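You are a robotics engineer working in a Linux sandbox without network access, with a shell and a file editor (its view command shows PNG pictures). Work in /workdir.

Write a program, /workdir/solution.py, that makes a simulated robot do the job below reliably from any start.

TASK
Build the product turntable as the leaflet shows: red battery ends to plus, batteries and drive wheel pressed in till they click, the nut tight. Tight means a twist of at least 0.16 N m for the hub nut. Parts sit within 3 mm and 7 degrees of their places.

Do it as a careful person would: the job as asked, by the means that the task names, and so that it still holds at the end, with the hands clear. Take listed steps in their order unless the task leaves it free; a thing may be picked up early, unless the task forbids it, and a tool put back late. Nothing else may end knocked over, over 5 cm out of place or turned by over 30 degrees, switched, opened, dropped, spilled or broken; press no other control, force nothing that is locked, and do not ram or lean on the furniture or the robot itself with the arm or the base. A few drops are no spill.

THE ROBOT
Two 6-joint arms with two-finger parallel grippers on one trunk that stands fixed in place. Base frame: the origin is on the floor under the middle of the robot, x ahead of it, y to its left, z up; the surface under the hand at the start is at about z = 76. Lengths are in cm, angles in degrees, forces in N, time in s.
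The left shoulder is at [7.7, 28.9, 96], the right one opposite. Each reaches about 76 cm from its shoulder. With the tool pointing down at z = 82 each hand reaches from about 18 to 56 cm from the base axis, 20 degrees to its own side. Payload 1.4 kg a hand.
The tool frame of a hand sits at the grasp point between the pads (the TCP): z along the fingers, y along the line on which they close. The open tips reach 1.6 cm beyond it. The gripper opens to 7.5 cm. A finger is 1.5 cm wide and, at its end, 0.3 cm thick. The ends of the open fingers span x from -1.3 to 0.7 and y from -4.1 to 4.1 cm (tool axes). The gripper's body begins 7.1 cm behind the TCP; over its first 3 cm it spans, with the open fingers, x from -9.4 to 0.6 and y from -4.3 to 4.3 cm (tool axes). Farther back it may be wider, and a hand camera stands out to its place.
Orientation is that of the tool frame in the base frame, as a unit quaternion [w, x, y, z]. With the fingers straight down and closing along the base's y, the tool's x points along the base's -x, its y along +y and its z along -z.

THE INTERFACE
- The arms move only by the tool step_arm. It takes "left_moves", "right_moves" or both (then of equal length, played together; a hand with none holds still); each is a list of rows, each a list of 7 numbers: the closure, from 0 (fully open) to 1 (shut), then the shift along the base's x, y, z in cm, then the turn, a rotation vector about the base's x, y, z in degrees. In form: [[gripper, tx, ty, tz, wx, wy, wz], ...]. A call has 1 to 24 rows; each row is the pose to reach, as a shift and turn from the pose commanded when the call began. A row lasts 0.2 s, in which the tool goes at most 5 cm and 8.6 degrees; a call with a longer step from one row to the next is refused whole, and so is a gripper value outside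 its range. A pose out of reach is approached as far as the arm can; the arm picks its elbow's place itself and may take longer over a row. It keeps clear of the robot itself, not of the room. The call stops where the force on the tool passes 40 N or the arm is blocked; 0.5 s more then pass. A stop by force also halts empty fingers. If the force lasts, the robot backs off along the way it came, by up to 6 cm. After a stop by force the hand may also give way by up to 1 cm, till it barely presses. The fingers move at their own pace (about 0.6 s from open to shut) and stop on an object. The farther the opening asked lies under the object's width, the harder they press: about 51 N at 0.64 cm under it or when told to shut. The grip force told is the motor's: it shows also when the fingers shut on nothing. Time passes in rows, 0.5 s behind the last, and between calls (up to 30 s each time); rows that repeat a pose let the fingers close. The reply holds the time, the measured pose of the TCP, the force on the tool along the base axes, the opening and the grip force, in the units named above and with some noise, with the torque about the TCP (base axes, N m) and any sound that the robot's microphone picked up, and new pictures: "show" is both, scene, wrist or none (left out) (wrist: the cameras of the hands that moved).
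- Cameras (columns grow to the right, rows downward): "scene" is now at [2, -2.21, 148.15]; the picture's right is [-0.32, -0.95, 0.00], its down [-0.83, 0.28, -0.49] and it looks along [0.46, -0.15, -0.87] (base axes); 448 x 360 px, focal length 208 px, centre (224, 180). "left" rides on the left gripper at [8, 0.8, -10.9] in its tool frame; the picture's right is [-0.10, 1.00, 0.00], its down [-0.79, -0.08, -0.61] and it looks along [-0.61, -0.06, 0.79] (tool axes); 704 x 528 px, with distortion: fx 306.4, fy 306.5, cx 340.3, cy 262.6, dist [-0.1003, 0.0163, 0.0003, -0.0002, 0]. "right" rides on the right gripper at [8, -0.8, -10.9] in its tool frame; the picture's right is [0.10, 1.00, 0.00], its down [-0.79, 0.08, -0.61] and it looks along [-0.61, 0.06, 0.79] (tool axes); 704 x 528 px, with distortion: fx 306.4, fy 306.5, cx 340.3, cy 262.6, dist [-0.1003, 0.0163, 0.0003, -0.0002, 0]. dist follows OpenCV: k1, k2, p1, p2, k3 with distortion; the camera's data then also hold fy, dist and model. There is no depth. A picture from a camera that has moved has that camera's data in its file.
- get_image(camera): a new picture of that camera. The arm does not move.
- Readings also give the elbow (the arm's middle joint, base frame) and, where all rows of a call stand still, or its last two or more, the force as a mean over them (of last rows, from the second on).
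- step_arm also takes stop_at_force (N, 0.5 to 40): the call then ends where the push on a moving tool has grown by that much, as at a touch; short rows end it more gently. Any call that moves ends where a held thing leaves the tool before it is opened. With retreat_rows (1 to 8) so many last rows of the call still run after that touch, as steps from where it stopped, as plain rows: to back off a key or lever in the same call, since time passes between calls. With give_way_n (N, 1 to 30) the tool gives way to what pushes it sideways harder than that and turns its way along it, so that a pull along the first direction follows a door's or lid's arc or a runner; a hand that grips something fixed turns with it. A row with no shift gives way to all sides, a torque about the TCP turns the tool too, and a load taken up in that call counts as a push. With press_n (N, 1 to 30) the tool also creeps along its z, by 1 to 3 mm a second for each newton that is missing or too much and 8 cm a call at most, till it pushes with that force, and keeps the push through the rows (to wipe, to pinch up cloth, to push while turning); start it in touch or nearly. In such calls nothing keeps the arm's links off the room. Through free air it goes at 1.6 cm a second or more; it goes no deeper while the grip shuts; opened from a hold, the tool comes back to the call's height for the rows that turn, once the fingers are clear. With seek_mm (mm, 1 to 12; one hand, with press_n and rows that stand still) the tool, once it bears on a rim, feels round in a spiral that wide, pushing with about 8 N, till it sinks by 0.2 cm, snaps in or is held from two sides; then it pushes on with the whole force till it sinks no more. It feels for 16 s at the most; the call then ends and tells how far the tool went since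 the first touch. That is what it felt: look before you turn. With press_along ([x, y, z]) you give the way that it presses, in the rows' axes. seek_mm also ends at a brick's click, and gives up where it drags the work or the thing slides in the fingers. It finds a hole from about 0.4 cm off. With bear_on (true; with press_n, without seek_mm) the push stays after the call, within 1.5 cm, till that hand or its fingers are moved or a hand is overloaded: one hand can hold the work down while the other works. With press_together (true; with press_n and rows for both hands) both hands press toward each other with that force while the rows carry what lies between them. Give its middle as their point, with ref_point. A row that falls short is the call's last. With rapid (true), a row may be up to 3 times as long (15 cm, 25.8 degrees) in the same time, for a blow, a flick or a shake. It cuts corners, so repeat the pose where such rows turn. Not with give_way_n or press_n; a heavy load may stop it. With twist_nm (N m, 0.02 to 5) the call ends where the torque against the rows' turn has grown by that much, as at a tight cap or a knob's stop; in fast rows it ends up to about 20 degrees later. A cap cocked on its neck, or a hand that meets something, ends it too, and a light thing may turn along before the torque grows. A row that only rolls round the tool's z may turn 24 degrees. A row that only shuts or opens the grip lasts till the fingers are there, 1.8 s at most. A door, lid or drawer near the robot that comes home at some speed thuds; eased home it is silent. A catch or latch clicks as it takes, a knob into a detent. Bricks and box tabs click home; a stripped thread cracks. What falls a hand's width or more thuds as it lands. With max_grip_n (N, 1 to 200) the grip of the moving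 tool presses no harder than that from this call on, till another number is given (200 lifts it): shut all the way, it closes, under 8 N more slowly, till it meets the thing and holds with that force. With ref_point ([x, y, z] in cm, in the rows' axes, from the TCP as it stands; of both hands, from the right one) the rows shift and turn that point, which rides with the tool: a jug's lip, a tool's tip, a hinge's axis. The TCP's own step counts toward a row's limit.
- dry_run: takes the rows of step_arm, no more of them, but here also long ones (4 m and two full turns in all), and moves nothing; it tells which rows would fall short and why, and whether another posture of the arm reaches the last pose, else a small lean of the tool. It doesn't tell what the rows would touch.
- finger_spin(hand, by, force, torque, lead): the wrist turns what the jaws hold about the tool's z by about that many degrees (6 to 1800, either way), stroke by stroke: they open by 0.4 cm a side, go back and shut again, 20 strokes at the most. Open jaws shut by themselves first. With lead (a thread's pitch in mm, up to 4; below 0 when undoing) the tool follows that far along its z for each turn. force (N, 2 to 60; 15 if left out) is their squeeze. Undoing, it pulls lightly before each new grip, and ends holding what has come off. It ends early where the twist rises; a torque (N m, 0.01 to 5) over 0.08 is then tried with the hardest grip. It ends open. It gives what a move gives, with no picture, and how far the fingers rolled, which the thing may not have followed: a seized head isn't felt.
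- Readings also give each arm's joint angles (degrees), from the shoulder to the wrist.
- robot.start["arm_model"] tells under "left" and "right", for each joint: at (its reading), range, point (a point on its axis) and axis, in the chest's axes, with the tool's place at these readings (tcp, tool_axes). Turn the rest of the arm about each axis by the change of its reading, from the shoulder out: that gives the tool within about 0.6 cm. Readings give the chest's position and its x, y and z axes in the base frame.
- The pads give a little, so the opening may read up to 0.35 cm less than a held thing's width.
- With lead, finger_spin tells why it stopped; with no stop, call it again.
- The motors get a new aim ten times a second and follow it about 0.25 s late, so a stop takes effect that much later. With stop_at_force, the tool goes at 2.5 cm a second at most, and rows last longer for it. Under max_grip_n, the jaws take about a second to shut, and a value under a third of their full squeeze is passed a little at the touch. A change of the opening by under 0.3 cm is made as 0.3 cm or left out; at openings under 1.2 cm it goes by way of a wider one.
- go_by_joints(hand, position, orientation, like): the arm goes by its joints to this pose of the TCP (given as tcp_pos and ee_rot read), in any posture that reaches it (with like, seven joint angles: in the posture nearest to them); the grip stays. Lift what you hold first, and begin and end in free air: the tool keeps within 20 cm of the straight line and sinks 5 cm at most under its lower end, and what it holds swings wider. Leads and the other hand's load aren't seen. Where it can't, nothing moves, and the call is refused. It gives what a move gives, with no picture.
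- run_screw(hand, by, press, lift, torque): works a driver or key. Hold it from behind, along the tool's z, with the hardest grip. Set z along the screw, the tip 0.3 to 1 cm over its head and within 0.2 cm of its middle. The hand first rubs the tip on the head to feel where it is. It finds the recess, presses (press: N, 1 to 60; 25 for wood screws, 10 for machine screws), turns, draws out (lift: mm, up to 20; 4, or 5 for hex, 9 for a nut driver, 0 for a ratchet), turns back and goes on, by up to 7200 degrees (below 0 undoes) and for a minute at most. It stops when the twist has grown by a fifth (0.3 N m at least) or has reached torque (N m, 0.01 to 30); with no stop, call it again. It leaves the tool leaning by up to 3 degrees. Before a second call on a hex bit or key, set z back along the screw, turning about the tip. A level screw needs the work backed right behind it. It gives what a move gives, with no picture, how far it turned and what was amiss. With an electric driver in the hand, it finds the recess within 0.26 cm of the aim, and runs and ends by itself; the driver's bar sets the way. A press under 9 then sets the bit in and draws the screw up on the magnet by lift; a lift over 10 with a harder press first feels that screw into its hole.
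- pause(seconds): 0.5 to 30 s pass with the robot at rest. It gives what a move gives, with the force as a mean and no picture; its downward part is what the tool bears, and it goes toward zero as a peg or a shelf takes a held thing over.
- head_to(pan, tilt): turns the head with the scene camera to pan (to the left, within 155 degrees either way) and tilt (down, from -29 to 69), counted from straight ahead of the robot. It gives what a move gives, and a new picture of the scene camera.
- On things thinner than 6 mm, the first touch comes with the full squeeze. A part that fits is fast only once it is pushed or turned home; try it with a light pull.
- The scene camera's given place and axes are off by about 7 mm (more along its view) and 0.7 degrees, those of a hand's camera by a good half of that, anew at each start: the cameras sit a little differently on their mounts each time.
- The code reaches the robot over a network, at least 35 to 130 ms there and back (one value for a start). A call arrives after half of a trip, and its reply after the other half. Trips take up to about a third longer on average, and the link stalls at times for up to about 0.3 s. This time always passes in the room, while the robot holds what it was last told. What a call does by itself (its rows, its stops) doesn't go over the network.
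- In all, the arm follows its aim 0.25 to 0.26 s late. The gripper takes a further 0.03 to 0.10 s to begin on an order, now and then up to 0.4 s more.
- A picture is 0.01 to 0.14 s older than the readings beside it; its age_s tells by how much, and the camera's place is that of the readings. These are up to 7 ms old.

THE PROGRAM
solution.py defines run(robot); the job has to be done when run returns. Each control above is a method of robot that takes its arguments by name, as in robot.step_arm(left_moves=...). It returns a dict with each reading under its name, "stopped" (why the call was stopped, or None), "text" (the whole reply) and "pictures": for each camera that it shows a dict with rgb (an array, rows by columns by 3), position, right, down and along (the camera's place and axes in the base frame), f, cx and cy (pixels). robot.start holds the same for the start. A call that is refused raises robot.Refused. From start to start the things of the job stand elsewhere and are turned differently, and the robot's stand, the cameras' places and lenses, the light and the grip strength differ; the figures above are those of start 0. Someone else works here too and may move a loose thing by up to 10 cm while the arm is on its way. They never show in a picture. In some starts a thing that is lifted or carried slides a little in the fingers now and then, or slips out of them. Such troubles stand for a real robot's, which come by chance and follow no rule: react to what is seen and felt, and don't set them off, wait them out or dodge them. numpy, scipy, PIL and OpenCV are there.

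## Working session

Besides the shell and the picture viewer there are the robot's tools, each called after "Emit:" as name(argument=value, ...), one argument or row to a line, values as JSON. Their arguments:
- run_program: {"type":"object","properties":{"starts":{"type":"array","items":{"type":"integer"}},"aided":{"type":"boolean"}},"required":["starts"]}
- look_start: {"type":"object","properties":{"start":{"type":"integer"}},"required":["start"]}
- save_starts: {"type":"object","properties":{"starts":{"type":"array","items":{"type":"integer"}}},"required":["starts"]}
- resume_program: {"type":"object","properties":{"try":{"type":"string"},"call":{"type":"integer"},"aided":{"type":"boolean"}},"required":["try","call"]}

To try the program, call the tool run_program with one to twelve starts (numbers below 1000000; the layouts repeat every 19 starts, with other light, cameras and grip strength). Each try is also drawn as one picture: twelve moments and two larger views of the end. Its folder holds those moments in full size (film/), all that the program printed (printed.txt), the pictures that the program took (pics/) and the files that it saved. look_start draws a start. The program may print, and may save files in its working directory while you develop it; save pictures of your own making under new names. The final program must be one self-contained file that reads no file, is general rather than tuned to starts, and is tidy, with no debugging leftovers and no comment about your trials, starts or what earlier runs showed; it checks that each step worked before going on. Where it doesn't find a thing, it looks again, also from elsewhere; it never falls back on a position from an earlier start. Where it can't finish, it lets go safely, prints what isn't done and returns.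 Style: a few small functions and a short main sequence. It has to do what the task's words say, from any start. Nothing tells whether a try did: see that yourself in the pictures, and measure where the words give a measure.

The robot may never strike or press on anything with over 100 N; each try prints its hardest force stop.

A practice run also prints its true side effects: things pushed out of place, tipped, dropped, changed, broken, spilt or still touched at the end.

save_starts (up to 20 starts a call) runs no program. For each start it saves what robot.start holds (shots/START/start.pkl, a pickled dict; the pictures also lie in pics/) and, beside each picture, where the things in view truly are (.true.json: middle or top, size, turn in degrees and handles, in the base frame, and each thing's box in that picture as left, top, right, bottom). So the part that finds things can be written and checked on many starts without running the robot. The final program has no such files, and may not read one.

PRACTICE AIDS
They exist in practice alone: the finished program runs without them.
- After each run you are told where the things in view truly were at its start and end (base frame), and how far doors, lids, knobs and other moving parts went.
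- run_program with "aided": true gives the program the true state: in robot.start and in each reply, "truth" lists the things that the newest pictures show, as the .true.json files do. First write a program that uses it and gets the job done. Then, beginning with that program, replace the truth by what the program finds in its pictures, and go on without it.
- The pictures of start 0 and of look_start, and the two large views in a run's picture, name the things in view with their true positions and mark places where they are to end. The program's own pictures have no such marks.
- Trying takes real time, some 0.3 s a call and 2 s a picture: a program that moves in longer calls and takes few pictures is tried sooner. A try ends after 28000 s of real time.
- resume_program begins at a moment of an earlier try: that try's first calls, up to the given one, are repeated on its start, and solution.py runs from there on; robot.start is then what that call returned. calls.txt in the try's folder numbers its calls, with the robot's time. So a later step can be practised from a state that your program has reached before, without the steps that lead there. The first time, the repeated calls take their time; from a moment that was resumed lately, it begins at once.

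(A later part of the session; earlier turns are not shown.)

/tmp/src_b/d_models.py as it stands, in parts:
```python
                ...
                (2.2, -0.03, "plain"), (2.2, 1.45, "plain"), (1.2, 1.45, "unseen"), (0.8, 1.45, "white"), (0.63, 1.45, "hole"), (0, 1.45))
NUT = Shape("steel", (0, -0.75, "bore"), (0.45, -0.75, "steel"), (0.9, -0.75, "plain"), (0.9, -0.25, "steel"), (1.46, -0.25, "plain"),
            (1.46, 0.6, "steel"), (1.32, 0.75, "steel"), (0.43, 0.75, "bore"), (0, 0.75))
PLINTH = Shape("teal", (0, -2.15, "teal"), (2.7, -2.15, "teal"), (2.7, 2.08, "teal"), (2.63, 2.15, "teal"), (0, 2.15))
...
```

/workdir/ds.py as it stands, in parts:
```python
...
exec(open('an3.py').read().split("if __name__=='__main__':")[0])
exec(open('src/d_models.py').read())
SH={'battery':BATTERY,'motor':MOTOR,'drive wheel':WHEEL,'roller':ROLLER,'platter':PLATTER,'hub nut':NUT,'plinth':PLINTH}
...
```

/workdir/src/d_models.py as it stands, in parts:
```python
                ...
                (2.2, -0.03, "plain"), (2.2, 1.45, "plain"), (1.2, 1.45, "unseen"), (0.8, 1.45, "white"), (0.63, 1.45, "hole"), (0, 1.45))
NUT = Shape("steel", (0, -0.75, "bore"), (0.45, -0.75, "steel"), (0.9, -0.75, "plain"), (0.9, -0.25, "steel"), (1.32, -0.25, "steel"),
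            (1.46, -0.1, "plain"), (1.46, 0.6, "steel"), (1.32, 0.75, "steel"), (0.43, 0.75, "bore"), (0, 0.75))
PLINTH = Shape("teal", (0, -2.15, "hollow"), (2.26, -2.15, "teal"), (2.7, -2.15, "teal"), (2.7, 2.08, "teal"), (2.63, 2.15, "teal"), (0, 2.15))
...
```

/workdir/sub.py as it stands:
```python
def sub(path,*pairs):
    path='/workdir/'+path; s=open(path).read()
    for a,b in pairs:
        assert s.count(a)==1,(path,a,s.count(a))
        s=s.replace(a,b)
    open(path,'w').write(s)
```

View /workdir/v/a.png

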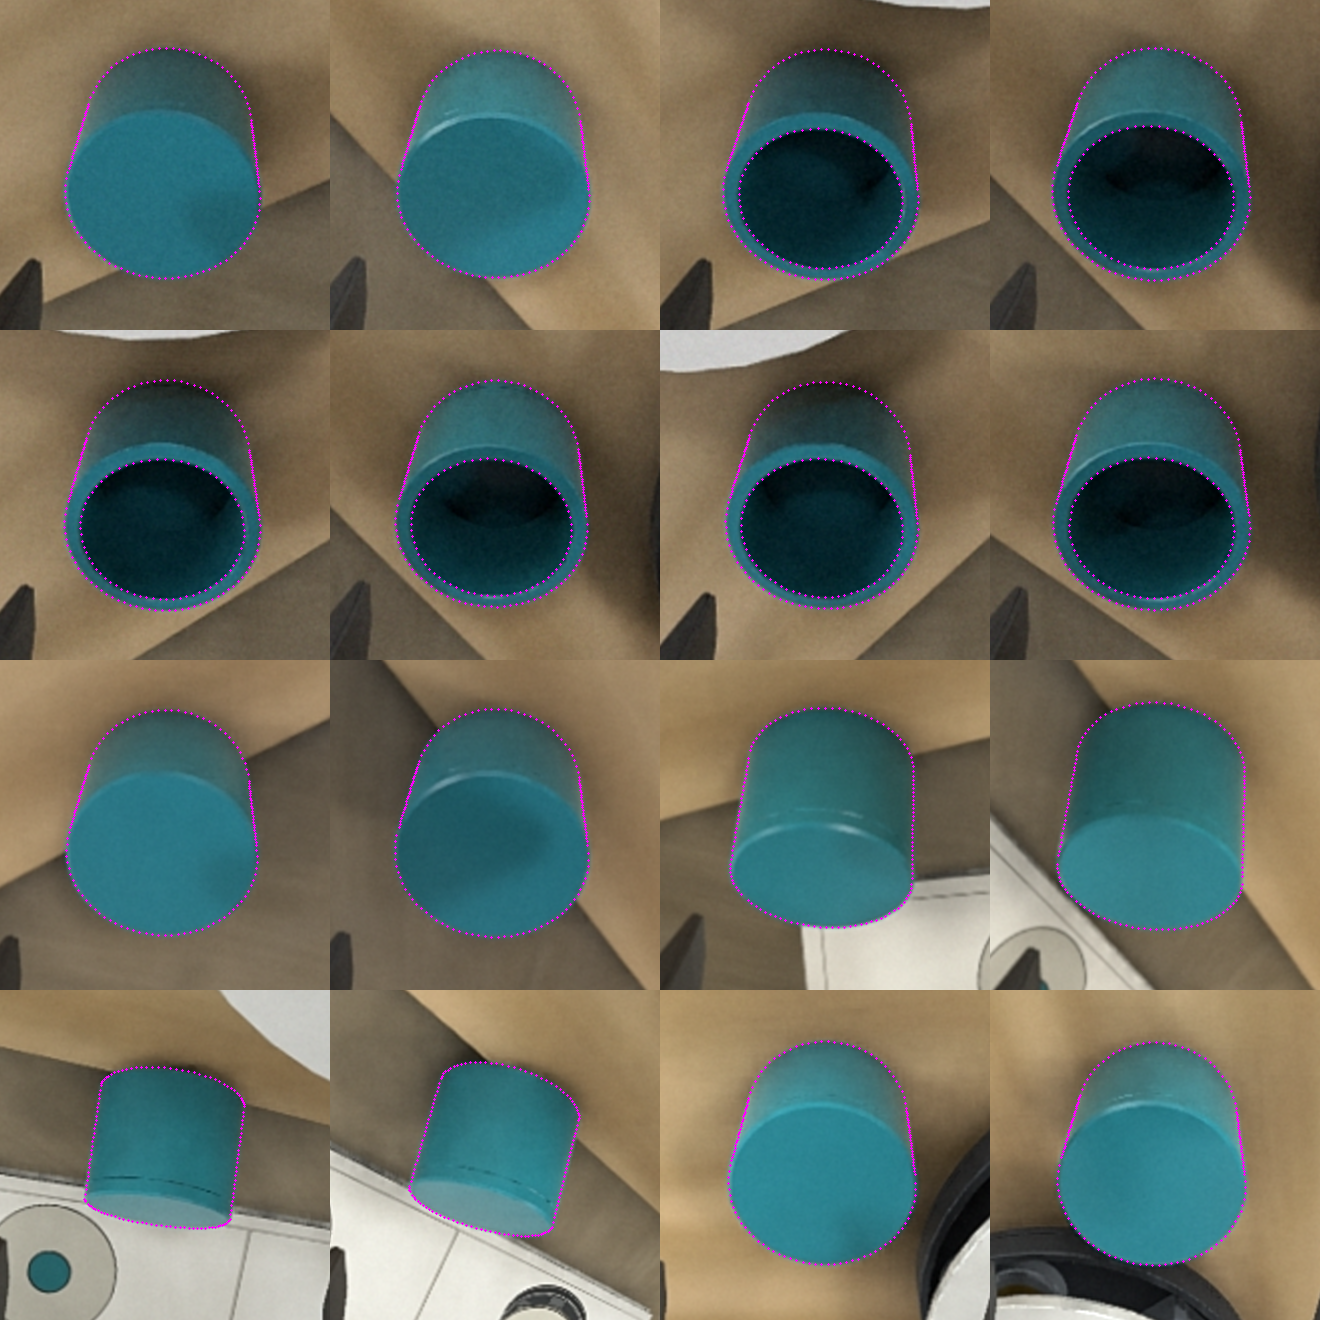

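```bash
cd /workdir && python3 - <<'E'
from sub import sub
sub('src/d_models.py',('(0.9, -0.25, "steel"), (1.32, -0.25, "steel"),\n            (1.46, -0.1, "plain"), (1.46, 0.6, "steel")','(0.9, -0.25, "steel"), (1.46, -0.25, "plain"),\n            (1.46, 0.6, "steel")'))
E
R=1 CALLS=840,900 python3 in1.py 'hub nut' 037_start105; sed -n '700,712p' runs/037_start113/calls.txt | cut -c1-160; for r in 034 036 037; do python3 pk2.py $r 'nut|motor' ; done | cut -c1-170 | head -90
```

```text
037_start105 [845, 847] true 180 was 179 0.62 now 179 0.70 z 82.73>83.15 [(0, 0.89), (4, 0.6)]  [(0, 9.1), (177, 10.1), (3, 6.8), (177, 8.7)]
037_start105 [853, 855] true 180 was 178 0.69 now 177 0.68 z 82.51>82.70 [(176, 0.68), (175, 0.75)]  [(175, 9.2), (5, 8.0), (178, 9.6), (5, 8.8)]
037_start105 [862, 864] true 180 was 2 0.75 now 179 0.69 z 82.33>82.66 [(1, 0.72), (1, 0.84)]  [(1, 9.1), (180, 9.8), (1, 9.0), (179, 9.7)]
037_start105 [885, 887] true 180 was 178 0.61 now 179 0.73 z 82.86>83.16 [(2, 0.82), (0, 0.76)]  [(3, 8.8), (176, 8.9), (2, 8.8), (178, 9.2)]
037_start105 [893, 895] true 180 was 2 0.76 now 179 0.69 z 82.29>82.65 [(1, 0.64), (0, 0.81)]  [(2, 8.8), (179, 9.6), (1, 9.1), (179, 10.0)]
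700 1178.6 s get_image
701 1180.2 s step_arm
702 1180.4 s get_image
703 1181.3 s step_arm
704 1183.3 s step_arm
705 1185.2 s step_arm
706 1187.7 s step_arm
707 1187.8 s get_image
708 1193.1 s step_arm
709 1196.5 s step_arm
710 1197.4 s step_arm
711 1198.8 s step_arm
712 1201.3 s step_arm
-- 59 motor 180 ray .32 .26 -.91
  aim -.00 -.01 at .12 .05 -.19 p 0.78 | -0.1 -0.0 0.2 2.0
-- 59 hub nut 535 ray .00 .06 -1.00
  aim .00 -.01 at -.06 -.02 .29 p 0.6 | 0.1 -0.3 0.8 11.0
  aim .03 .01 at -.00 -.31 .28 p 0.01 | 0.2 -0.4 0.8 10.0
  aim .07 .14 at -.02 -.04 .27 p 0.17 | 0.2 -0.2 0.7 8.0
  aim .11 .18 at .19 .06 .29 p 0.01 | 0.2 -0.2 0.7 9.0
  aim -.01 .25 at -.16 .12 .24 p 0.0 | -0.0 -0.1 0.7 8.0
  aim .06 .28 at .32 .18 .28 p 0.0 | 0.2 -0.1 0.7 9.0
  aim .07 .28 at .36 .11 .26 p 0.0 | 0.3 -0.2 0.7 8.0
  aim -.03 .31 at -.06 .02 .25 p 0.0 | 0.1 -0.2 0.7 7.0
  aim -.01 .37 at -.08 .15 -.43 p 0.9 | 0.0 0.0 0.0 0.0
-- 62 motor 129 ray .30 .33 -.90
  aim .00 .00 at .09 .03 -.14 p 0.8 | 0.0 -0.0 0.2 1.0
-- 62 hub nut 418 ray .02 -.32 -.95
  aim .00 -.00 at -.00 -.03 .29 p 0.51 | 0.0 0.1 0.7 3.0
  aim .01 .04 at -.14 .00 .28 p 0.38 | -0.1 0.2 0.7 3.0
  aim .02 .01 at -.18 .00 .28 p 0.27 | -0.2 0.2 0.7 2.0
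  aim .07 -.13 at -.02 -.13 -.37 p 0.83 | 0.0 0.0 0.0 1.0
-- 64 motor 142 ray -.02 .02 -1.00
  aim .00 -.00 at -.21 .06 -.15 p 0.27 | -0.1 0.1 0.1 3.0
  aim .02 -.01 at -.20 .04 -.14 p 0.45 | -0.1 0.1 0.1 4.0
  aim -.01 .01 at -.20 .05 -.15 p 0.46 | -0.1 0.1 0.1 3.0
  aim -.01 -.01 at -.19 .06 -.15 p 0.37 | -0.1 0.1 0.1 3.0
  aim -.01 -.01 at -.20 .04 -.15 p 0.34 | -0.1 0.1 0.1 3.0
  aim -.00 -.02 at -.20 .05 -.15 p 0.21 | -0.1 0.1 0.1 3.0
  aim -.00 .02 at -.20 .05 -.14 p 0.27 | -0.1 0.1 0.1 4.0
  aim -.02 -.01 at -.20 .05 -.14 p 0.15 | -0.1 0.1 0.1 4.0
  aim .23 -.04 at -.18 .07 -.14 p 0.17 | -0.1 0.1 0.1 3.0
  aim .28 -.03 at -.19 .07 -.14 p 0.1 | -0.1 0.1 0.1 3.0
-- 64 motor 251 ray -.03 .01 -1.00
  aim -.00 -.00 at -.20 .05 -.15 p 0.33 | -0.1 0.1 0.1 3.0
  aim .02 -.01 at -.19 .04 -.15 p 0.49 | -0.1 0.1 0.1 3.0
  aim -.00 -.01 at -.19 .05 -.15 p 0.4 | -0.1 0.1 0.1 3.0
  aim .01 -.01 at -.19 .04 -.15 p 0.39 | -0.1 0.1 0.1 3.0
  aim .02 -.01 at -.18 .06 -.15 p 0.34 | -0.1 0.1 0.1 3.0
  aim -.01 -.02 at -.19 .04 -.15 p 0.28 | -0.2 0.1 0.1 3.0
  aim .08 -.01 at -.19 .05 -.15 p 0.19 | -0.2 0.1 0.1 3.0
  aim .27 .01 at -.15 .08 -.17 p 0.13 | -0.1 0.1 0.1 2.0
  aim .26 -.01 at -.19 .05 -.16 p 0.15 | -0.1 0.1 0.1 3.0
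  aim .34 .09 at -.17 .07 -.16 p 0.15 | -0.1 0.1 0.1 3.0
-- 64 motor 389 ray .81 .14 -.57
  aim -.00 .01 at -.00 .03 .19 p 0.52 | 0.0 0.1 0.1 1.0
  aim -.02 -.01 at .01 -.01 .18 p 0.6 | 0.0 0.1 0.1 1.0
  aim -.02 -.01 at -.00 .03 .18 p 0.58 | 0.0 0.1 0.1 1.0
  aim -.03 -.00 at .01 .00 .18 p 0.52 | 0.0 0.1 0.1 1.0
  aim -.02 -.02 at -.01 .03 .17 p 0.49 | 0.0 0.1 0.0 0.0
  aim -.03 -.01 at -.01 .03 .18 p 0.4 | 0.0 0.1 0.0 0.0
  aim -.03 -.01 at -.03 .03 .18 p 0.34 | 0.0 0.1 0.1 1.0
  aim -.02 -.00 at -.02 .03 .18 p 0.31 | 0.0 0.1 0.0 0.0
  aim -.02 .01 at -.01 .02 .18 p 0.28 | 0.0 0.1 0.0 0.0
  aim -.03 .01 at .00 .01 .18 p 0.28 | 0.0 0.1 0.1 1.0
-- 64 motor 500 ray .80 .14 -.58
  aim .01 .00 at .01 .01 .19 p 0.52 | 0.0 0.1 0.1 1.0
  aim -.01 .01 at -.00 .03 .19 p 0.64 | 0.0 0.1 0.1 1.0
  aim -.02 .01 at -.02 .04 .19 p 0.64 | 0.0 0.1 0.1 1.0
  aim -.03 .00 at -.01 .04 .18 p 0.64 | 0.0 0.1 0.0 0.0
  aim -.03 -.00 at .00 .02 .20 p 0.56 | 0.0 0.1 0.1 1.0
  aim -.03 .01 at .01 -.01 .18 p 0.55 | 0.0 0.1 0.1 1.0
  aim -.03 .01 at -.04 -.02 .25 p 0.43 | -0.1 0.1 0.1 3.0
  aim -.03 .01 at -.07 .02 .26 p 0.39 | -0.1 0.1 0.1 4.0
  aim -.03 .01 at -.07 .00 .25 p 0.33 | -0.1 0.1 0.1 3.0
  aim -.03 .01 at -.02 .01 .24 p 0.3 | -0.1 0.1 0.1 3.0
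-- 64 motor 654 ray .80 .13 -.58
  aim -.02 -.01 at -.03 .03 .20 p 0.53 | 0.0 0.1 0.0 0.0
  aim -.04 -.00 at -.03 .02 .22 p 0.59 | 0.0 -0.0 0.1 1.0
  aim -.05 -.01 at -.03 .02 .22 p 0.57 | 0.0 -0.0 0.1 1.0
  aim -.05 -.01 at -.03 .01 .21 p 0.52 | 0.0 -0.0 0.0 0.0
  aim -.07 -.01 at -.03 .00 .20 p 0.49 | 0.0 0.1 0.0 0.0
  aim -.06 -.01 at .01 .00 .21 p 0.35 | 0.0 0.1 0.0 0.0
  aim -.07 -.03 at -.03 .00 .26 p 0.31 | -0.1 0.1 0.1 3.0
  aim -.07 -.01 at -.02 -.01 .25 p 0.24 | 0.0 0.1 0.1 3.0
  aim -.06 .00 at -.02 .02 .24 p 0.23 | -0.1 0.1 0.1 2.0
  aim -.05 -.01 at -.02 .00 .26 p 0.2 | -0.1 0.1 0.1 3.0
-- 64 motor 798 ray .88 .15 -.45
  aim .00 -.01 at .09 .01 .18 p 0.48 | 0.0 -0.0 0.0 0.0
  aim .03 -.00 at .05 .01 .21 p 0.54 | -0.1 -0.0 0.1 3.0
  aim .01 -.00 at .04 .02 .22 p 0.47 | -0.1 -0.0 0.1 3.0
  aim -.00 -.01 at .10 .02 .19 p 0.4 | 0.0 -0.0 0.1 1.0
  aim .01 .01 at .07 .02 .21 p 0.29 | -0.1 -0.0 0.1 3.0
  aim .00 -.02 at .02 .02 .24 p 0.22 | -0.1 -0.0 0.1 3.0
  aim 1.31 .17 at .96 .30 1.06 p 0.0 | 0.9 0.3 1.0 2.0
  aim .04 -.04 at .10 -.01 .17 p 0.88 | 0.1 -0.0 0.1 2.0
-- 64 hub nut 1422 ray -.32 .31 -.90
  aim .01 .01 at .01 -.08 .14 p 0.62 | 0.0 0.0 0.0 0.0
  aim .01 .00 at .00 -.09 .15 p 0.69 | 0.0 0.0 0.0 0.0
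  aim .02 .00 at -.08 .07 .78 p 0.0 | 0.0 0.1 0.6 1.0
  aim .07 -.06 at .00 -.07 .15 p 0.91 | 0.0 0.0 0.0 0.0
-- 65 motor 189 ray .21 .29 -.93
  aim .00 .01 at .03 -.04 .04 p 0.76 | 0.0 -0.1 0.1 2.0
```

```bash
cd /workdir && for r in 036 037; do python3 pk2.py $r 'nut|motor' ; done | awk '/^--/{h=$0; n=0; next} {n++; if(n<=3) print (n==1?h:"                                   "), $0}' | cut -c1-150; python3 pk2.py 037 'platter|plinth' | awk '/^--/{h=$0; n=0; next} {n++; if(n<=6 && h!~/113 plinth/) print (n==1?h:"                                   "), $0}' | cut -c1-150
```

```text
-- 76 motor 159 ray .23 .31 -.92   aim .01 -.01 at .06 .05 .08 p 0.93 | 0.0 0.0 0.1 1.0
-- 76 hub nut 436 ray -.30 .08 -.95   aim -.01 .00 at -.08 .08 -.02 p 0.91 | 0.0 0.0 0.0 0.0
-- 79 motor 164 ray .27 -.26 -.93   aim .00 .01 at .06 .17 .89 p 0.01 | -0.0 0.2 0.9 1.0
                                      aim -.02 -.08 at -.04 .00 -.01 p 1.0 | -0.1 0.1 0.0 0.0
-- 79 hub nut 581 ray .27 -.32 -.91   aim -.00 -.00 at -.02 -.03 .10 p 0.85 | 0.0 0.0 0.0 0.0
-- 80 motor 249 ray .36 .18 -.92   aim -.01 -.01 at .08 .03 .10 p 0.92 | 0.0 0.0 0.0 0.0
-- 82 motor 155 ray .06 -.34 -.94   aim .00 .01 at -.02 .03 .09 p 0.94 | 0.0 -0.0 0.0 0.0
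-- 82 hub nut 415 ray -.32 .26 -.91   aim .00 .01 at .03 -.05 .15 p 0.79 | 0.0 0.0 0.0 0.0
-- 86 motor 193 ray .12 .03 -.99   aim -.00 -.00 at .02 .08 .15 p 0.9 | -0.1 0.1 0.1 1.0
-- 86 hub nut 808 ray -.33 .06 -.94   aim .01 .01 at .08 .15 .94 p 0.01 | 0.0 0.2 0.7 2.0
                                      aim .03 -.11 at .04 -.01 .28 p 0.97 | 0.0 0.0 0.0 0.0
-- 87 motor 252 ray -.14 .33 -.93   aim -.01 -.00 at -.03 .05 -.03 p 0.97 | 0.0 -0.1 0.1 1.0
-- 87 hub nut 720 ray .44 .61 -.66   aim .00 -.00 at .01 -.02 .08 p 0.92 | 0.0 0.0 0.0 0.0
-- 88 motor 122 ray -.17 -.32 -.93   aim -.00 -.00 at .15 -.07 .76 p 0.01 | 0.2 0.0 0.9 1.0
                                      aim -.09 .01 at -.01 .01 -.13 p 1.0 | -0.1 0.0 0.1 1.0
-- 88 hub nut 392 ray -.36 .42 -.83   aim -.01 .02 at -.03 .12 .85 p 0.0 | -0.2 0.2 0.6 2.0
                                      aim .08 -.12 at .09 -.09 .21 p 0.98 | 0.0 0.0 0.0 0.0
-- 91 motor 123 ray .32 .12 -.94   aim -.00 .01 at -.01 -.01 .19 p 0.89 | -0.1 -0.0 0.0 1.0
-- 91 hub nut 463 ray .04 -.43 -.90   aim -.01 -.01 at -.03 -.06 .09 p 0.86 | 0.0 0.0 0.0 0.0
-- 92 motor 160 ray .14 -.29 -.95   aim -.01 .01 at .02 -.08 -.07 p 0.98 | -0.1 0.0 0.1 1.0
-- 92 hub nut 406 ray -.25 .31 -.92   aim .00 -.00 at -.01 .02 .08 p 0.88 | 0.0 0.0 0.0 0.0
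-- 93 motor 143 ray -.53 .71 -.46   aim .00 -.02 at -.08 .12 .17 p 0.95 | -0.1 -0.0 0.1 1.0
-- 93 hub nut 701 ray -.22 -.33 -.92   aim -.00 -.01 at .23 -.26 .17 p 0.22 | 0.5 -0.0 0.7 1.0
                                      aim -.14 -.03 at -.07 -.14 .17 p 0.11 | 0.2 0.1 0.7 2.0
                                      aim -.24 -.08 at -.21 -.27 -.48 p 1.0 | 0.0 0.0 0.0 0.0
-- 94 motor 122 ray .08 .15 -.98   aim .00 .00 at -.06 .00 .98 p 0.02 | -0.3 -0.0 0.9 7.0
                                      aim .07 -.02 at .25 .14 .77 p 0.01 | 0.0 -0.0 0.7 10.0
                                      aim .03 -.06 at -.10 .00 .95 p 0.0 | -0.2 -0.1 0.9 13.0
-- 94 motor 283 ray .68 .15 -.71   aim .01 .01 at .10 .05 .09 p 0.95 | 0.0 -0.0 0.1 1.0
-- 94 hub nut 510 ray -.01 .05 -1.00   aim .00 -.00 at .04 .03 .57 p 0.21 | 0.0 0.0 0.0 0.0
                                      aim -.07 -.04 at .08 .04 .56 p 0.15 | 0.0 0.0 0.0 0.0
                                      aim -.11 -.06 at .13 .03 .57 p 0.09 | 0.0 0.0 0.0 0.0
-- 00 motor 129 ray .39 -.01 -.92   aim -.00 -.00 at .02 .02 .06 p 0.95 | 0.0 -0.0 0.0 0.0
-- 00 hub nut 395 ray -.34 .24 -.91   aim .00 -.01 at -.11 -.11 .16 p 0.61 | 0.1 -0.4 0.6 1.0
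                                      aim -.23 -.39 at -.25 -.58 .16 p 0.05 | -0.0 -0.8 0.6 1.0
                                      aim -.13 .20 at -.21 .03 .16 p 0.02 | -0.0 -0.2 0.6 1.0
-- 05 motor 410 ray .16 .09 -.98   aim -.00 -.01 at .05 .10 -.08 p 0.97 | -0.1 -0.0 0.3 0.0
-- 05 hub nut 753 ray -.12 .07 -.99   aim .01 -.00 at .01 .08 .03 p 0.89 | 0.2 -0.0 0.8 14.0
-- 05 hub nut 920 ray .16 .81 -.56   aim .01 .00 at .02 .03 .36 p 0.22 | 0.0 0.2 0.7 178.0
                                      aim .05 .20 at .10 .22 .36 p 0.04 | 0.1 0.4 0.6 178.0
                                      aim .02 .36 at .01 .48 .37 p 0.0 | 0.1 0.7 0.6 178.0
-- 06 motor 233 ray -.19 -.34 -.92   aim .00 .01 at .03 .01 .15 p 0.9 | 0.0 0.0 0.1 1.0
-- 06 hub nut 606 ray -.20 .72 -.67   aim -.00 .00 at -.01 -.17 .80 p 0.0 | -0.1 -0.1 0.7 2.0
                                      aim .00 .08 at .00 -.04 .14 p 0.99 | 0.0 0.0 0.0 0.0
-- 12 motor 136 ray -.60 .70 -.39   aim .01 -.01 at -.06 .12 .15 p 0.98 | -0.1 -0.0 0.1 1.0
-- 12 hub nut 578 ray -.24 -.39 -.89   aim -.01 -.00 at .04 .07 .13 p 0.8 | 0.0 0.0 0.0 0.0
-- 13 motor 126 ray .35 .06 -.94   aim .01 .00 at -.12 -.05 .31 p 0.69 | -0.2 -0.1 0.1 4.0
                                      aim .01 .45 at .07 .19 1.12 p 0.0 | 0.0 0.2 0.9 5.0
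                                      aim -.07 .05 at -.12 -.02 .32 p 0.99 | -0.2 -0.0 0.1 5.0
-- 13 hub nut 458 ray -.03 .06 -1.00   aim -.01 .00 at -.06 .01 .22 p 0.77 | 0.0 0.0 0.0 0.0
                                      aim -.15 -.42 at .13 -.29 .86 p 0.0 | 0.2 -0.2 0.7 1.0
                                      aim -.07 -.04 at -.05 .00 .22 p 0.99 | 0.0 0.0 0.0 0.0
-- 96 motor 126 ray .28 -.21 -.94   aim .01 -.01 at .08 .05 .12 p 0.91 | 0.1 0.1 0.1 1.0
-- 96 hub nut 368 ray -.21 .36 -.91   aim -.01 .00 at .02 -.02 .18 p 0.76 | 0.0 0.0 0.0 0.0
                                      aim -.36 -.27 at -.18 -.14 .81 p 0.0 | -0.1 -0.0 0.6 1.0
                                      aim -.02 -.06 at .02 -.02 .16 p 0.99 | 0.0 0.0 0.0 0.0
-- 98 motor 169 ray -.16 -.33 -.93   aim -.00 .01 at -.01 .02 .13 p 0.92 | 0.0 0.1 0.0 0.0
-- 98 hub nut 437 ray .07 -.04 -1.00   aim .01 -.01 at .06 .01 -.34 p 0.97 | 0.0 0.0 0.0 0.0
-- 99 motor 210 ray .30 .17 -.94   aim .00 .01 at .02 .05 .17 p 0.88 | 0.0 0.0 0.1 1.0
-- 99 hub nut 460 ray .15 -.29 -.95   aim .00 .01 at .02 -.10 -.03 p 0.92 | 0.0 0.0 0.0 0.0
-- 00 platter 349 ray .46 .31 -.84   aim .02 .03 at .02 -.07 2.20 p 0.0 | -0.0 -0.2 2.2 1.0
                                      aim -.03 .05 at -.10 .05 .08 p 1.0 | 0.0 0.0 0.0 0.0
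-- 00 plinth 689 ray -.52 -.19 -.83   aim -.00 -.01 at .02 -.14 1.40 p 0.0 | 0.0 -0.1 1.5 1.0
                                      aim -.05 .09 at -.25 .03 1.32 p 0.0 | -0.2 0.1 1.4 2.0
                                      aim .05 .12 at -.00 .03 -.14 p 1.0 | -0.0 0.1 0.0 0.0
-- 05 platter 714 ray -.16 .87 -.46   aim -.01 .01 at -.13 .08 .23 p 0.9 | 0.0 0.0 0.0 0.0
-- 06 platter 404 ray .48 .30 -.82   aim .00 .02 at .15 -.12 2.33 p 0.0 | 0.2 -0.1 2.2 1.0
                                      aim -.04 -.06 at .10 -.20 2.36 p 0.0 | 0.1 -0.2 2.2 0.0
                                      aim .00 -.03 at .12 -.14 2.35 p 0.0 | 0.1 -0.2 2.2 0.0
                                      aim .31 -.24 at .20 -.03 2.34 p 0.0 | 0.1 -0.2 2.1 1.0
                                      aim -.01 -.05 at .08 -.13 2.32 p 0.0 | 0.1 -0.2 2.2 0.0
                                      aim .00 -.01 at .08 -.15 2.32 p 0.0 | 0.1 -0.2 2.2 1.0
-- 06 plinth 866 ray -.03 -.08 -1.00   aim .00 .01 at -.05 .29 -.01 p 0.97 | -0.0 0.1 0.1 1.0
-- 12 platter 366 ray .42 .11 -.90   aim -.01 .02 at -.01 -.12 3.82 p 0.0 | -0.2 -0.3 3.6 0.0
                                      aim -.02 -.01 at .00 -.07 2.41 p 0.0 | -0.1 -0.2 2.2 0.0
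                                      aim -.05 .08 at -.03 .02 2.41 p 0.0 | -0.1 -0.1 2.2 0.0
                                      aim -.15 -.03 at -.11 -.09 2.45 p 0.0 | -0.2 -0.2 2.2 0.0
                                      aim .03 .03 at -.06 -.01 2.41 p 0.0 | -0.2 -0.2 2.2 0.0
                                      aim .08 -.02 at .09 -.10 2.44 p 0.0 | -0.1 -0.3 2.2 0.0
-- 12 plinth 924 ray -.20 -.37 -.91   aim .01 .00 at -.04 -.08 -.11 p 1.0 | -0.1 -0.1 0.0 0.0
-- 13 platter 385 ray -.19 .48 -.86   aim -.01 .00 at -.02 .06 -.16 p 0.99 | 0.0 0.0 0.0 0.0
-- 13 plinth 752 ray -.50 .18 -.85   aim -.00 -.00 at -.11 -.08 3.18 p 0.0 | 0.0 -0.1 3.2 180.0
                                      aim .03 .02 at -.05 -.02 3.17 p 0.0 | 0.1 0.0 3.2 180.0
                                      aim .05 .03 at .10 -.13 3.17 p 0.0 | 0.2 -0.1 3.2 180.0
                                      aim .01 .07 at .01 -.00 3.17 p 0.0 | 0.1 0.0 3.2 180.0
                                      aim .01 .05 at -.04 -.08 3.17 p 0.0 | 0.1 0.0 3.2 180.0
                                      aim .04 .07 at -.04 -.04 3.18 p 0.0 | 0.1 0.0 3.2 179.0
-- 13 plinth 835 ray -.50 .18 -.85   aim .01 .00 at -.09 -.03 3.17 p 0.0 | 0.0 0.0 3.2 180.0
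                                      aim .02 .02 at -.10 -.15 3.18 p 0.0 | 0.0 -0.1 3.2 179.0
                                      aim .06 .06 at .03 .16 3.17 p 0.0 | 0.1 0.2 3.2 180.0
                                      aim .05 -.00 at .05 -.01 3.17 p 0.0 | 0.2 0.0 3.2 180.0
                                      aim .05 .01 at .03 -.10 3.17 p 0.0 | 0.2 -0.1 3.2 180.0
                                      aim .05 .03 at -.07 -.08 3.17 p 0.0 | 0.0 -0.1 3.2 180.0
-- 13 plinth 962 ray -.58 -.29 -.76   aim -.01 .01 at -.04 -.14 3.18 p 0.0 | 0.1 -0.1 3.2 180.0
                                      aim .02 .05 at -.13 -.11 3.19 p 0.0 | 0.0 -0.1 3.2 179.0
                                      aim .04 .08 at .03 -.11 3.18 p 0.0 | 0.2 -0.1 3.2 180.0
                                      aim .05 .10 at .02 -.13 3.17 p 0.0 | 0.2 -0.1 3.2 180.0
                                      aim .06 .13 at -.04 -.04 3.17 p 0.0 | 0.1 0.0 3.2 180.0
                                      aim .06 .14 at .04 .06 3.17 p 0.0 | 0.2 0.1 3.2 180.0
-- 13 plinth 1057 ray -.58 -.30 -.75   aim -.02 -.01 at -.12 -.12 3.16 p 0.0 | 0.0 0.0 3.2 180.0
                                      aim .03 .03 at -.05 -.04 3.17 p 0.0 | 0.1 0.0 3.2 180.0
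                                      aim .04 .04 at -.09 .04 3.16 p 0.0 | 0.1 0.1 3.2 180.0
                                      aim .05 .03 at -.09 -.06 3.17 p 0.0 | 0.1 0.0 3.2 180.0
                                      aim .07 .05 at -.07 -.10 3.16 p 0.0 | 0.1 0.0 3.2 180.0
                                      aim .09 .05 at .01 -.04 3.17 p 0.0 | 0.2 0.0 3.2 180.0
-- 13 plinth 1181 ray -.10 .52 -.85   aim .00 -.01 at -.03 -.08 3.16 p 0.0 | 0.1 -0.1 3.2 179.0
                                      aim .01 .03 at .03 -.08 3.16 p 0.0 | 0.1 -0.1 3.2 180.0
                                      aim -.00 .05 at -.05 -.15 3.16 p 0.0 | 0.0 -0.1 3.2 180.0
                                      aim .01 .07 at -.05 -.14 3.16 p 0.0 | 0.0 -0.1 3.2 180.0
                                      aim .01 .08 at -.06 .11 3.17 p 0.0 | -0.0 0.1 3.2 179.0
                                      aim .03 .09 at -.07 .14 3.16 p 0.0 | -0.0 0.2 3.2 179.0
-- 13 plinth 1265 ray -.11 .50 -.86   aim -.01 -.02 at .06 -.02 3.16 p 0.0 | 0.2 0.0 3.2 179.0
                                      aim -.03 .00 at -.04 -.06 3.16 p 0.0 | 0.1 -0.1 3.2 180.0
                                      aim -.02 .01 at -.03 -.11 3.16 p 0.0 | 0.1 -0.1 3.2 180.0
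                                      aim -.03 .03 at -.01 -.25 3.16 p 0.0 | 0.1 -0.2 3.2 180.0
                                      aim -.02 .07 at -.07 -.02 3.16 p 0.0 | 0.0 0.0 3.2 179.0
                                      aim -.01 .09 at -.06 .10 3.16 p 0.0 | -0.0 0.1 3.2 179.0
-- 13 plinth 1372 ray .61 .25 -.75   aim -.00 .01 at -.03 -.04 3.19 p 0.0 | 0.0 0.0 3.2 180.0
                                      aim -.00 .01 at .00 -.13 3.18 p 0.0 | 0.1 -0.1 3.2 180.0
                                      aim -.00 .05 at -.04 -.03 3.19 p 0.0 | 0.0 0.0 3.2 180.0
                                      aim .00 .06 at -.06 .07 3.18 p 0.0 | -0.0 0.1 3.2 180.0
                                      aim .01 .04 at .06 -.09 3.18 p 0.0 | 0.1 -0.1 3.2 180.0
                                      aim -.82 -.30 at -.77 -.46 3.17 p 0.0 | -0.6 -0.5 3.2 180.0
-- 13 plinth 1454 ray .61 .25 -.75   aim .01 .01 at .05 -.25 3.18 p 0.0 | 0.1 -0.2 3.2 180.0
                                      aim -.00 .08 at .05 -.15 3.18 p 0.0 | 0.1 -0.1 3.2 180.0
                                      aim -.02 .12 at -.02 -.02 3.17 p 0.0 | 0.0 0.0 3.2 180.0
                                      aim -.00 .14 at -.02 .08 3.17 p 0.0 | -0.0 0.1 3.2 180.0
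                                      aim -.02 .12 at .08 -.01 3.17 p 0.0 | 0.1 0.0 3.2 180.0
                                      aim -.03 .11 at -.01 -.04 3.16 p 0.0 | 0.0 -0.1 3.2 180.0
-- 13 plinth 1563 ray .20 .48 -.85   aim .00 .02 at -.04 .03 3.18 p 0.0 | 0.0 0.0 3.2 179.0
                                      aim .02 .02 at .03 -.05 3.15 p 0.0 | 0.1 -0.1 3.2 180.0
                                      aim .01 .02 at -.06 -.01 3.15 p 0.0 | 0.0 -0.1 3.2 180.0
                                      aim .01 .02 at -.07 -.14 3.12 p 0.0 | 0.1 -0.3 3.2 179.0
                                      aim .03 .04 at -.02 -.06 3.10 p 0.0 | 0.0 -0.2 3.2 180.0
                                      aim .03 .06 at -.01 -.07 3.10 p 0.0 | 0.1 -0.2 3.2 180.0
-- 13 plinth 1649 ray .17 .45 -.88   aim -.01 .00 at -.06 -.06 3.09 p 0.0 | 0.0 -0.2 3.2 179.0
                                      aim .01 .02 at -.05 -.07 3.09 p 0.0 | 0.0 -0.2 3.2 180.0
                                      aim .03 .04 at .05 -.14 3.09 p 0.0 | 0.1 -0.3 3.2 180.0
                                      aim .02 .07 at .03 -.04 3.09 p 0.0 | 0.1 -0.1 3.2 179.0
                                      aim -.06 -.43 at -.19 -.37 3.09 p 0.0 | -0.0 -0.4 3.2 179.0
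                                      aim -.04 -.48 at -.16 -.48 3.10 p 0.0 | -0.0 -0.5 3.2 178.0
-- 13 plinth 1801 ray -.65 -.11 -.75   aim -.01 .00 at .02 -.15 3.17 p 0.0 | 0.2 -0.1 3.2 180.0
                                      aim -.02 .05 at .07 -.16 3.18 p 0.0 | 0.2 -0.1 3.2 179.0
                                      aim .63 .45 at .78 .36 3.17 p 0.0 | 0.8 0.5 3.2 180.0
                                      aim -.94 .03 at -.95 .03 3.16 p 0.0 | -0.8 -0.1 3.2 180.0
                                      aim -.07 .03 at -.12 .05 3.15 p 0.0 | 0.0 0.0 3.2 180.0
                                      aim -.06 .02 at -.08 .03 3.13 p 0.0 | 0.1 0.0 3.2 180.0
-- 13 plinth 1896 ray -.70 -.12 -.70   aim .01 -.00 at .07 -.04 3.11 p 0.0 | 0.3 -0.1 3.2 180.0
                                      aim -.04 .02 at -.02 -.05 3.10 p 0.0 | 0.2 -0.1 3.2 180.0
                                      aim -.03 .03 at -.03 .04 3.12 p 0.0 | 0.2 0.0 3.2 179.0
                                      aim .75 .39 at .88 .21 3.11 p 0.0 | 1.1 0.4 3.2 179.0
                                      aim -.14 .03 at -.13 -.08 3.11 p 0.0 | 0.1 -0.1 3.2 179.0
                                      aim -.13 .04 at -.09 -.17 3.11 p 0.0 | 0.1 -0.2 3.2 179.0
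-- 13 plinth 2007 ray .02 .66 -.75   aim .00 .02 at -.00 -.20 3.14 p 0.0 | 0.1 -0.3 3.2 180.0
                                      aim -.01 .07 at -.08 .06 3.13 p 0.0 | 0.0 -0.1 3.2 180.0
                                      aim .03 .06 at .00 -.03 3.12 p 0.0 | 0.1 -0.1 3.2 180.0
                                      aim .02 .05 at .07 -.00 3.12 p 0.0 | 0.1 -0.1 3.2 180.0
                                      aim -.00 .08 at .09 -.02 3.12 p 0.0 | 0.2 -0.2 3.2 180.0
                                      aim .00 .07 at .06 .07 3.12 p 0.0 | 0.1 -0.1 3.2 179.0
-- 13 plinth 2094 ray .01 .70 -.71   aim .00 .00 at .08 -.15 3.08 p 0.0 | 0.1 -0.3 3.2 180.0
                                      aim -.03 .04 at .03 -.03 3.08 p 0.0 | 0.1 -0.2 3.2 180.0
                                      aim -.03 .05 at -.03 -.05 3.07 p 0.0 | 0.0 -0.2 3.2 180.0
                                      aim -.03 .05 at -.01 .09 3.07 p 0.0 | 0.1 -0.1 3.2 180.0
                                      aim -.02 .04 at .03 -.00 3.05 p 0.0 | 0.1 -0.2 3.2 180.0
                                      aim -.05 .04 at -.08 -.09 3.04 p 0.0 | 0.1 -0.3 3.2 180.0
-- 13 plinth 2224 ray -.39 .65 -.65   aim .00 -.00 at -.10 .03 3.06 p 0.0 | 0.1 -0.2 3.2 180.0
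                                      aim .04 -.02 at -.10 .41 2.97 p 0.0 | 0.1 0.1 3.2 180.0
                                      aim .06 -.08 at -.14 .26 2.94 p 0.0 | 0.1 -0.1 3.2 180.0
                                      aim .10 -.14 at .07 -.03 2.93 p 0.0 | 0.4 -0.3 3.2 180.0
                                      aim -.49 .89 at -.75 1.23 2.92 p 0.0 | -0.5 0.7 3.2 179.0
                                      aim .02 .02 at -.19 .51 2.89 p 0.0 | 0.1 0.1 3.2 180.0
-- 13 plinth 2342 ray -.42 .50 -.76   aim .00 -.00 at .14 -.42 3.13 p 0.0 | 0.3 -0.5 3.2 180.0
                                      aim -.06 .09 at -.15 .13 3.12 p 0.0 | -0.0 0.1 3.2 180.0
                                      aim -.01 .07 at -.01 -.07 3.10 p 0.0 | 0.1 -0.2 3.2 180.0
                                      aim -.02 .07 at .02 -.01 3.10 p 0.0 | 0.1 -0.1 3.2 179.0
                                      aim -.02 .09 at .03 -.02 3.09 p 0.0 | 0.2 -0.1 3.2 180.0
                                      aim -.74 .68 at -.85 .68 3.08 p 0.0 | -0.8 0.5 3.2 179.0
-- 13 plinth 2447 ray -.47 .57 -.68   aim .00 .02 at .11 -.17 2.99 p 0.0 | 0.4 -0.3 3.2 180.0
                                      aim -.04 .05 at -.07 -.01 2.98 p 0.0 | 0.1 -0.2 3.2 180.0
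                                      aim -.03 .07 at -.12 .18 3.11 p 0.0 | -0.0 0.1 3.2 179.0
                                      aim .02 .03 at -.01 -.02 3.10 p 0.0 | 0.1 -0.1 3.2 179.0
                                      aim -.01 .03 at -.04 .13 3.06 p 0.0 | 0.1 0.0 3.2 180.0
                                      aim .01 .03 at -.03 -.10 3.05 p 0.0 | 0.2 -0.3 3.2 179.0
-- 13 plinth 2559 ray .44 .51 -.74   aim .01 -.00 at .03 -.15 3.17 p 0.0 | 0.0 -0.2 3.2 179.0
                                      aim -.01 .05 at .07 -.09 3.16 p 0.0 | 0.1 -0.1 3.2 180.0
                                      aim -.03 .09 at -.09 -.04 3.17 p 0.0 | -0.1 -0.1 3.2 179.0
                                      aim -.00 .09 at -.03 -.10 3.16 p 0.0 | 0.0 -0.1 3.2 179.0
                                      aim -.00 .11 at -.01 .02 3.16 p 0.0 | 0.0 0.0 3.2 180.0
                                      aim -.67 -.51 at -.58 -.55 3.15 p 0.0 | -0.5 -0.7 3.2 179.0
-- 13 plinth 2653 ray .45 .52 -.72   aim .00 -.01 at .09 -.25 3.14 p 0.0 | 0.1 -0.3 3.2 180.0
                                      aim -.02 .09 at .07 .03 3.15 p 0.0 | 0.1 0.0 3.2 179.0
                                      aim -.05 .07 at -.04 -.10 3.14 p 0.0 | -0.1 -0.1 3.2 180.0
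                                      aim -.03 .10 at .01 .04 3.14 p 0.0 | 0.0 0.0 3.2 179.0
                                      aim -.02 .09 at -.01 .13 3.13 p 0.0 | -0.0 0.1 3.2 180.0
                                      aim -.02 .07 at -.05 .06 3.14 p 0.0 | -0.1 -0.0 3.2 179.0
-- 13 plinth 2779 ray -.47 -.10 -.88   aim .01 -.01 at -.05 -.03 3.23 p 0.0 | 0.0 0.0 3.2 180.0
                                      aim .01 .00 at .02 -.15 3.22 p 0.0 | 0.0 -0.1 3.2 180.0
                                      aim -.01 .04 at .08 -.07 3.23 p 0.0 | 0.1 0.0 3.2 180.0
                                      aim -.01 .05 at -.06 -.01 3.22 p 0.0 | 0.0 0.0 3.2 180.0
                                      aim .01 .05 at -.02 -.05 3.23 p 0.0 | 0.0 0.0 3.2 180.0
                                      aim .01 .06 at .01 -.05 3.22 p 0.0 | 0.1 0.0 3.2 180.0
-- 13 plinth 2866 ray -.48 -.10 -.87   aim .02 .01 at -.02 -.02 3.23 p 0.0 | 0.0 -0.1 3.2 180.0
                                      aim .02 .01 at -.03 -.00 3.23 p 0.0 | 0.0 0.0 3.2 180.0
                                      aim .02 .00 at .02 -.07 3.22 p 0.0 | 0.1 -0.1 3.2 180.0
                                      aim .03 .03 at .04 -.05 3.22 p 0.0 | 0.1 -0.1 3.2 180.0
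                                      aim .03 .04 at -.04 .06 3.22 p 0.0 | 0.0 0.0 3.2 180.0
                                      aim .02 .02 at .08 -.15 3.22 p 0.0 | 0.1 -0.2 3.2 180.0
-- 13 plinth 2985 ray -.28 -.45 -.84   aim -.01 -.01 at -.02 -.04 3.16 p 0.0 | 0.1 -0.1 3.2 180.0
                                      aim .01 .02 at .01 -.10 3.16 p 0.0 | 0.1 -0.1 3.2 180.0
                                      aim .01 .05 at .05 -.01 3.15 p 0.0 | 0.1 0.0 3.2 180.0
                                      aim -.01 .03 at -.02 -.00 3.16 p 0.0 | 0.1 0.0 3.2 180.0
                                      aim -.01 .03 at .00 -.09 3.15 p 0.0 | 0.1 -0.1 3.2 180.0
                                      aim -.01 .04 at -.03 .00 3.15 p 0.0 | 0.1 0.0 3.2 180.0
-- 13 plinth 3068 ray -.29 -.46 -.84   aim .00 .00 at .04 -.07 3.12 p 0.0 | 0.1 -0.1 3.2 180.0
                                      aim -.02 .03 at -.02 -.09 3.11 p 0.0 | 0.1 -0.1 3.2 180.0
                                      aim .01 .06 at .14 -.09 3.12 p 0.0 | 0.2 -0.1 3.2 180.0
                                      aim -.02 .08 at .02 .05 3.10 p 0.0 | 0.1 0.1 3.2 180.0
                                      aim -.03 .07 at .01 -.08 3.09 p 0.0 | 0.1 0.0 3.2 180.0
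                                      aim -.03 .07 at -.07 -.04 3.10 p 0.0 | 0.1 0.0 3.2 179.0
-- 96 platter 316 ray -.24 -.48 -.84   aim -.00 -.02 at -.12 .11 2.29 p 0.0 | -0.2 0.1 2.2 1.0
                                      aim .02 -.00 at .05 -.08 .16 p 1.0 | 0.0 0.0 0.0 0.0
-- 96 plinth 636 ray .26 .50 -.82   aim -.01 -.01 at .03 .02 -.12 p 1.0 | 0.0 -0.1 0.0 0.0
-- 98 platter 384 ray -.39 .37 -.85   aim .01 -.02 at .08 .09 2.28 p 0.0 | 0.1 0.1 2.2 1.0
                                      aim .02 -.07 at -.10 -.08 .14 p 1.0 | 0.0 0.0 0.0 0.0
-- 98 plinth 684 ray .07 -.04 -1.00   aim -.00 -.00 at .06 .13 -.13 p 0.99 | 0.0 0.0 0.0 0.0
-- 99 platter 421 ray .26 .07 -.96   aim -.00 -.00 at -.13 .05 .21 p 0.89 | 0.0 0.0 0.0 0.0
-- 99 plinth 807 ray .11 -.18 -.98   aim .00 .00 at -.02 .06 -.13 p 1.0 | -0.0 0.1 0.0 0.0
```

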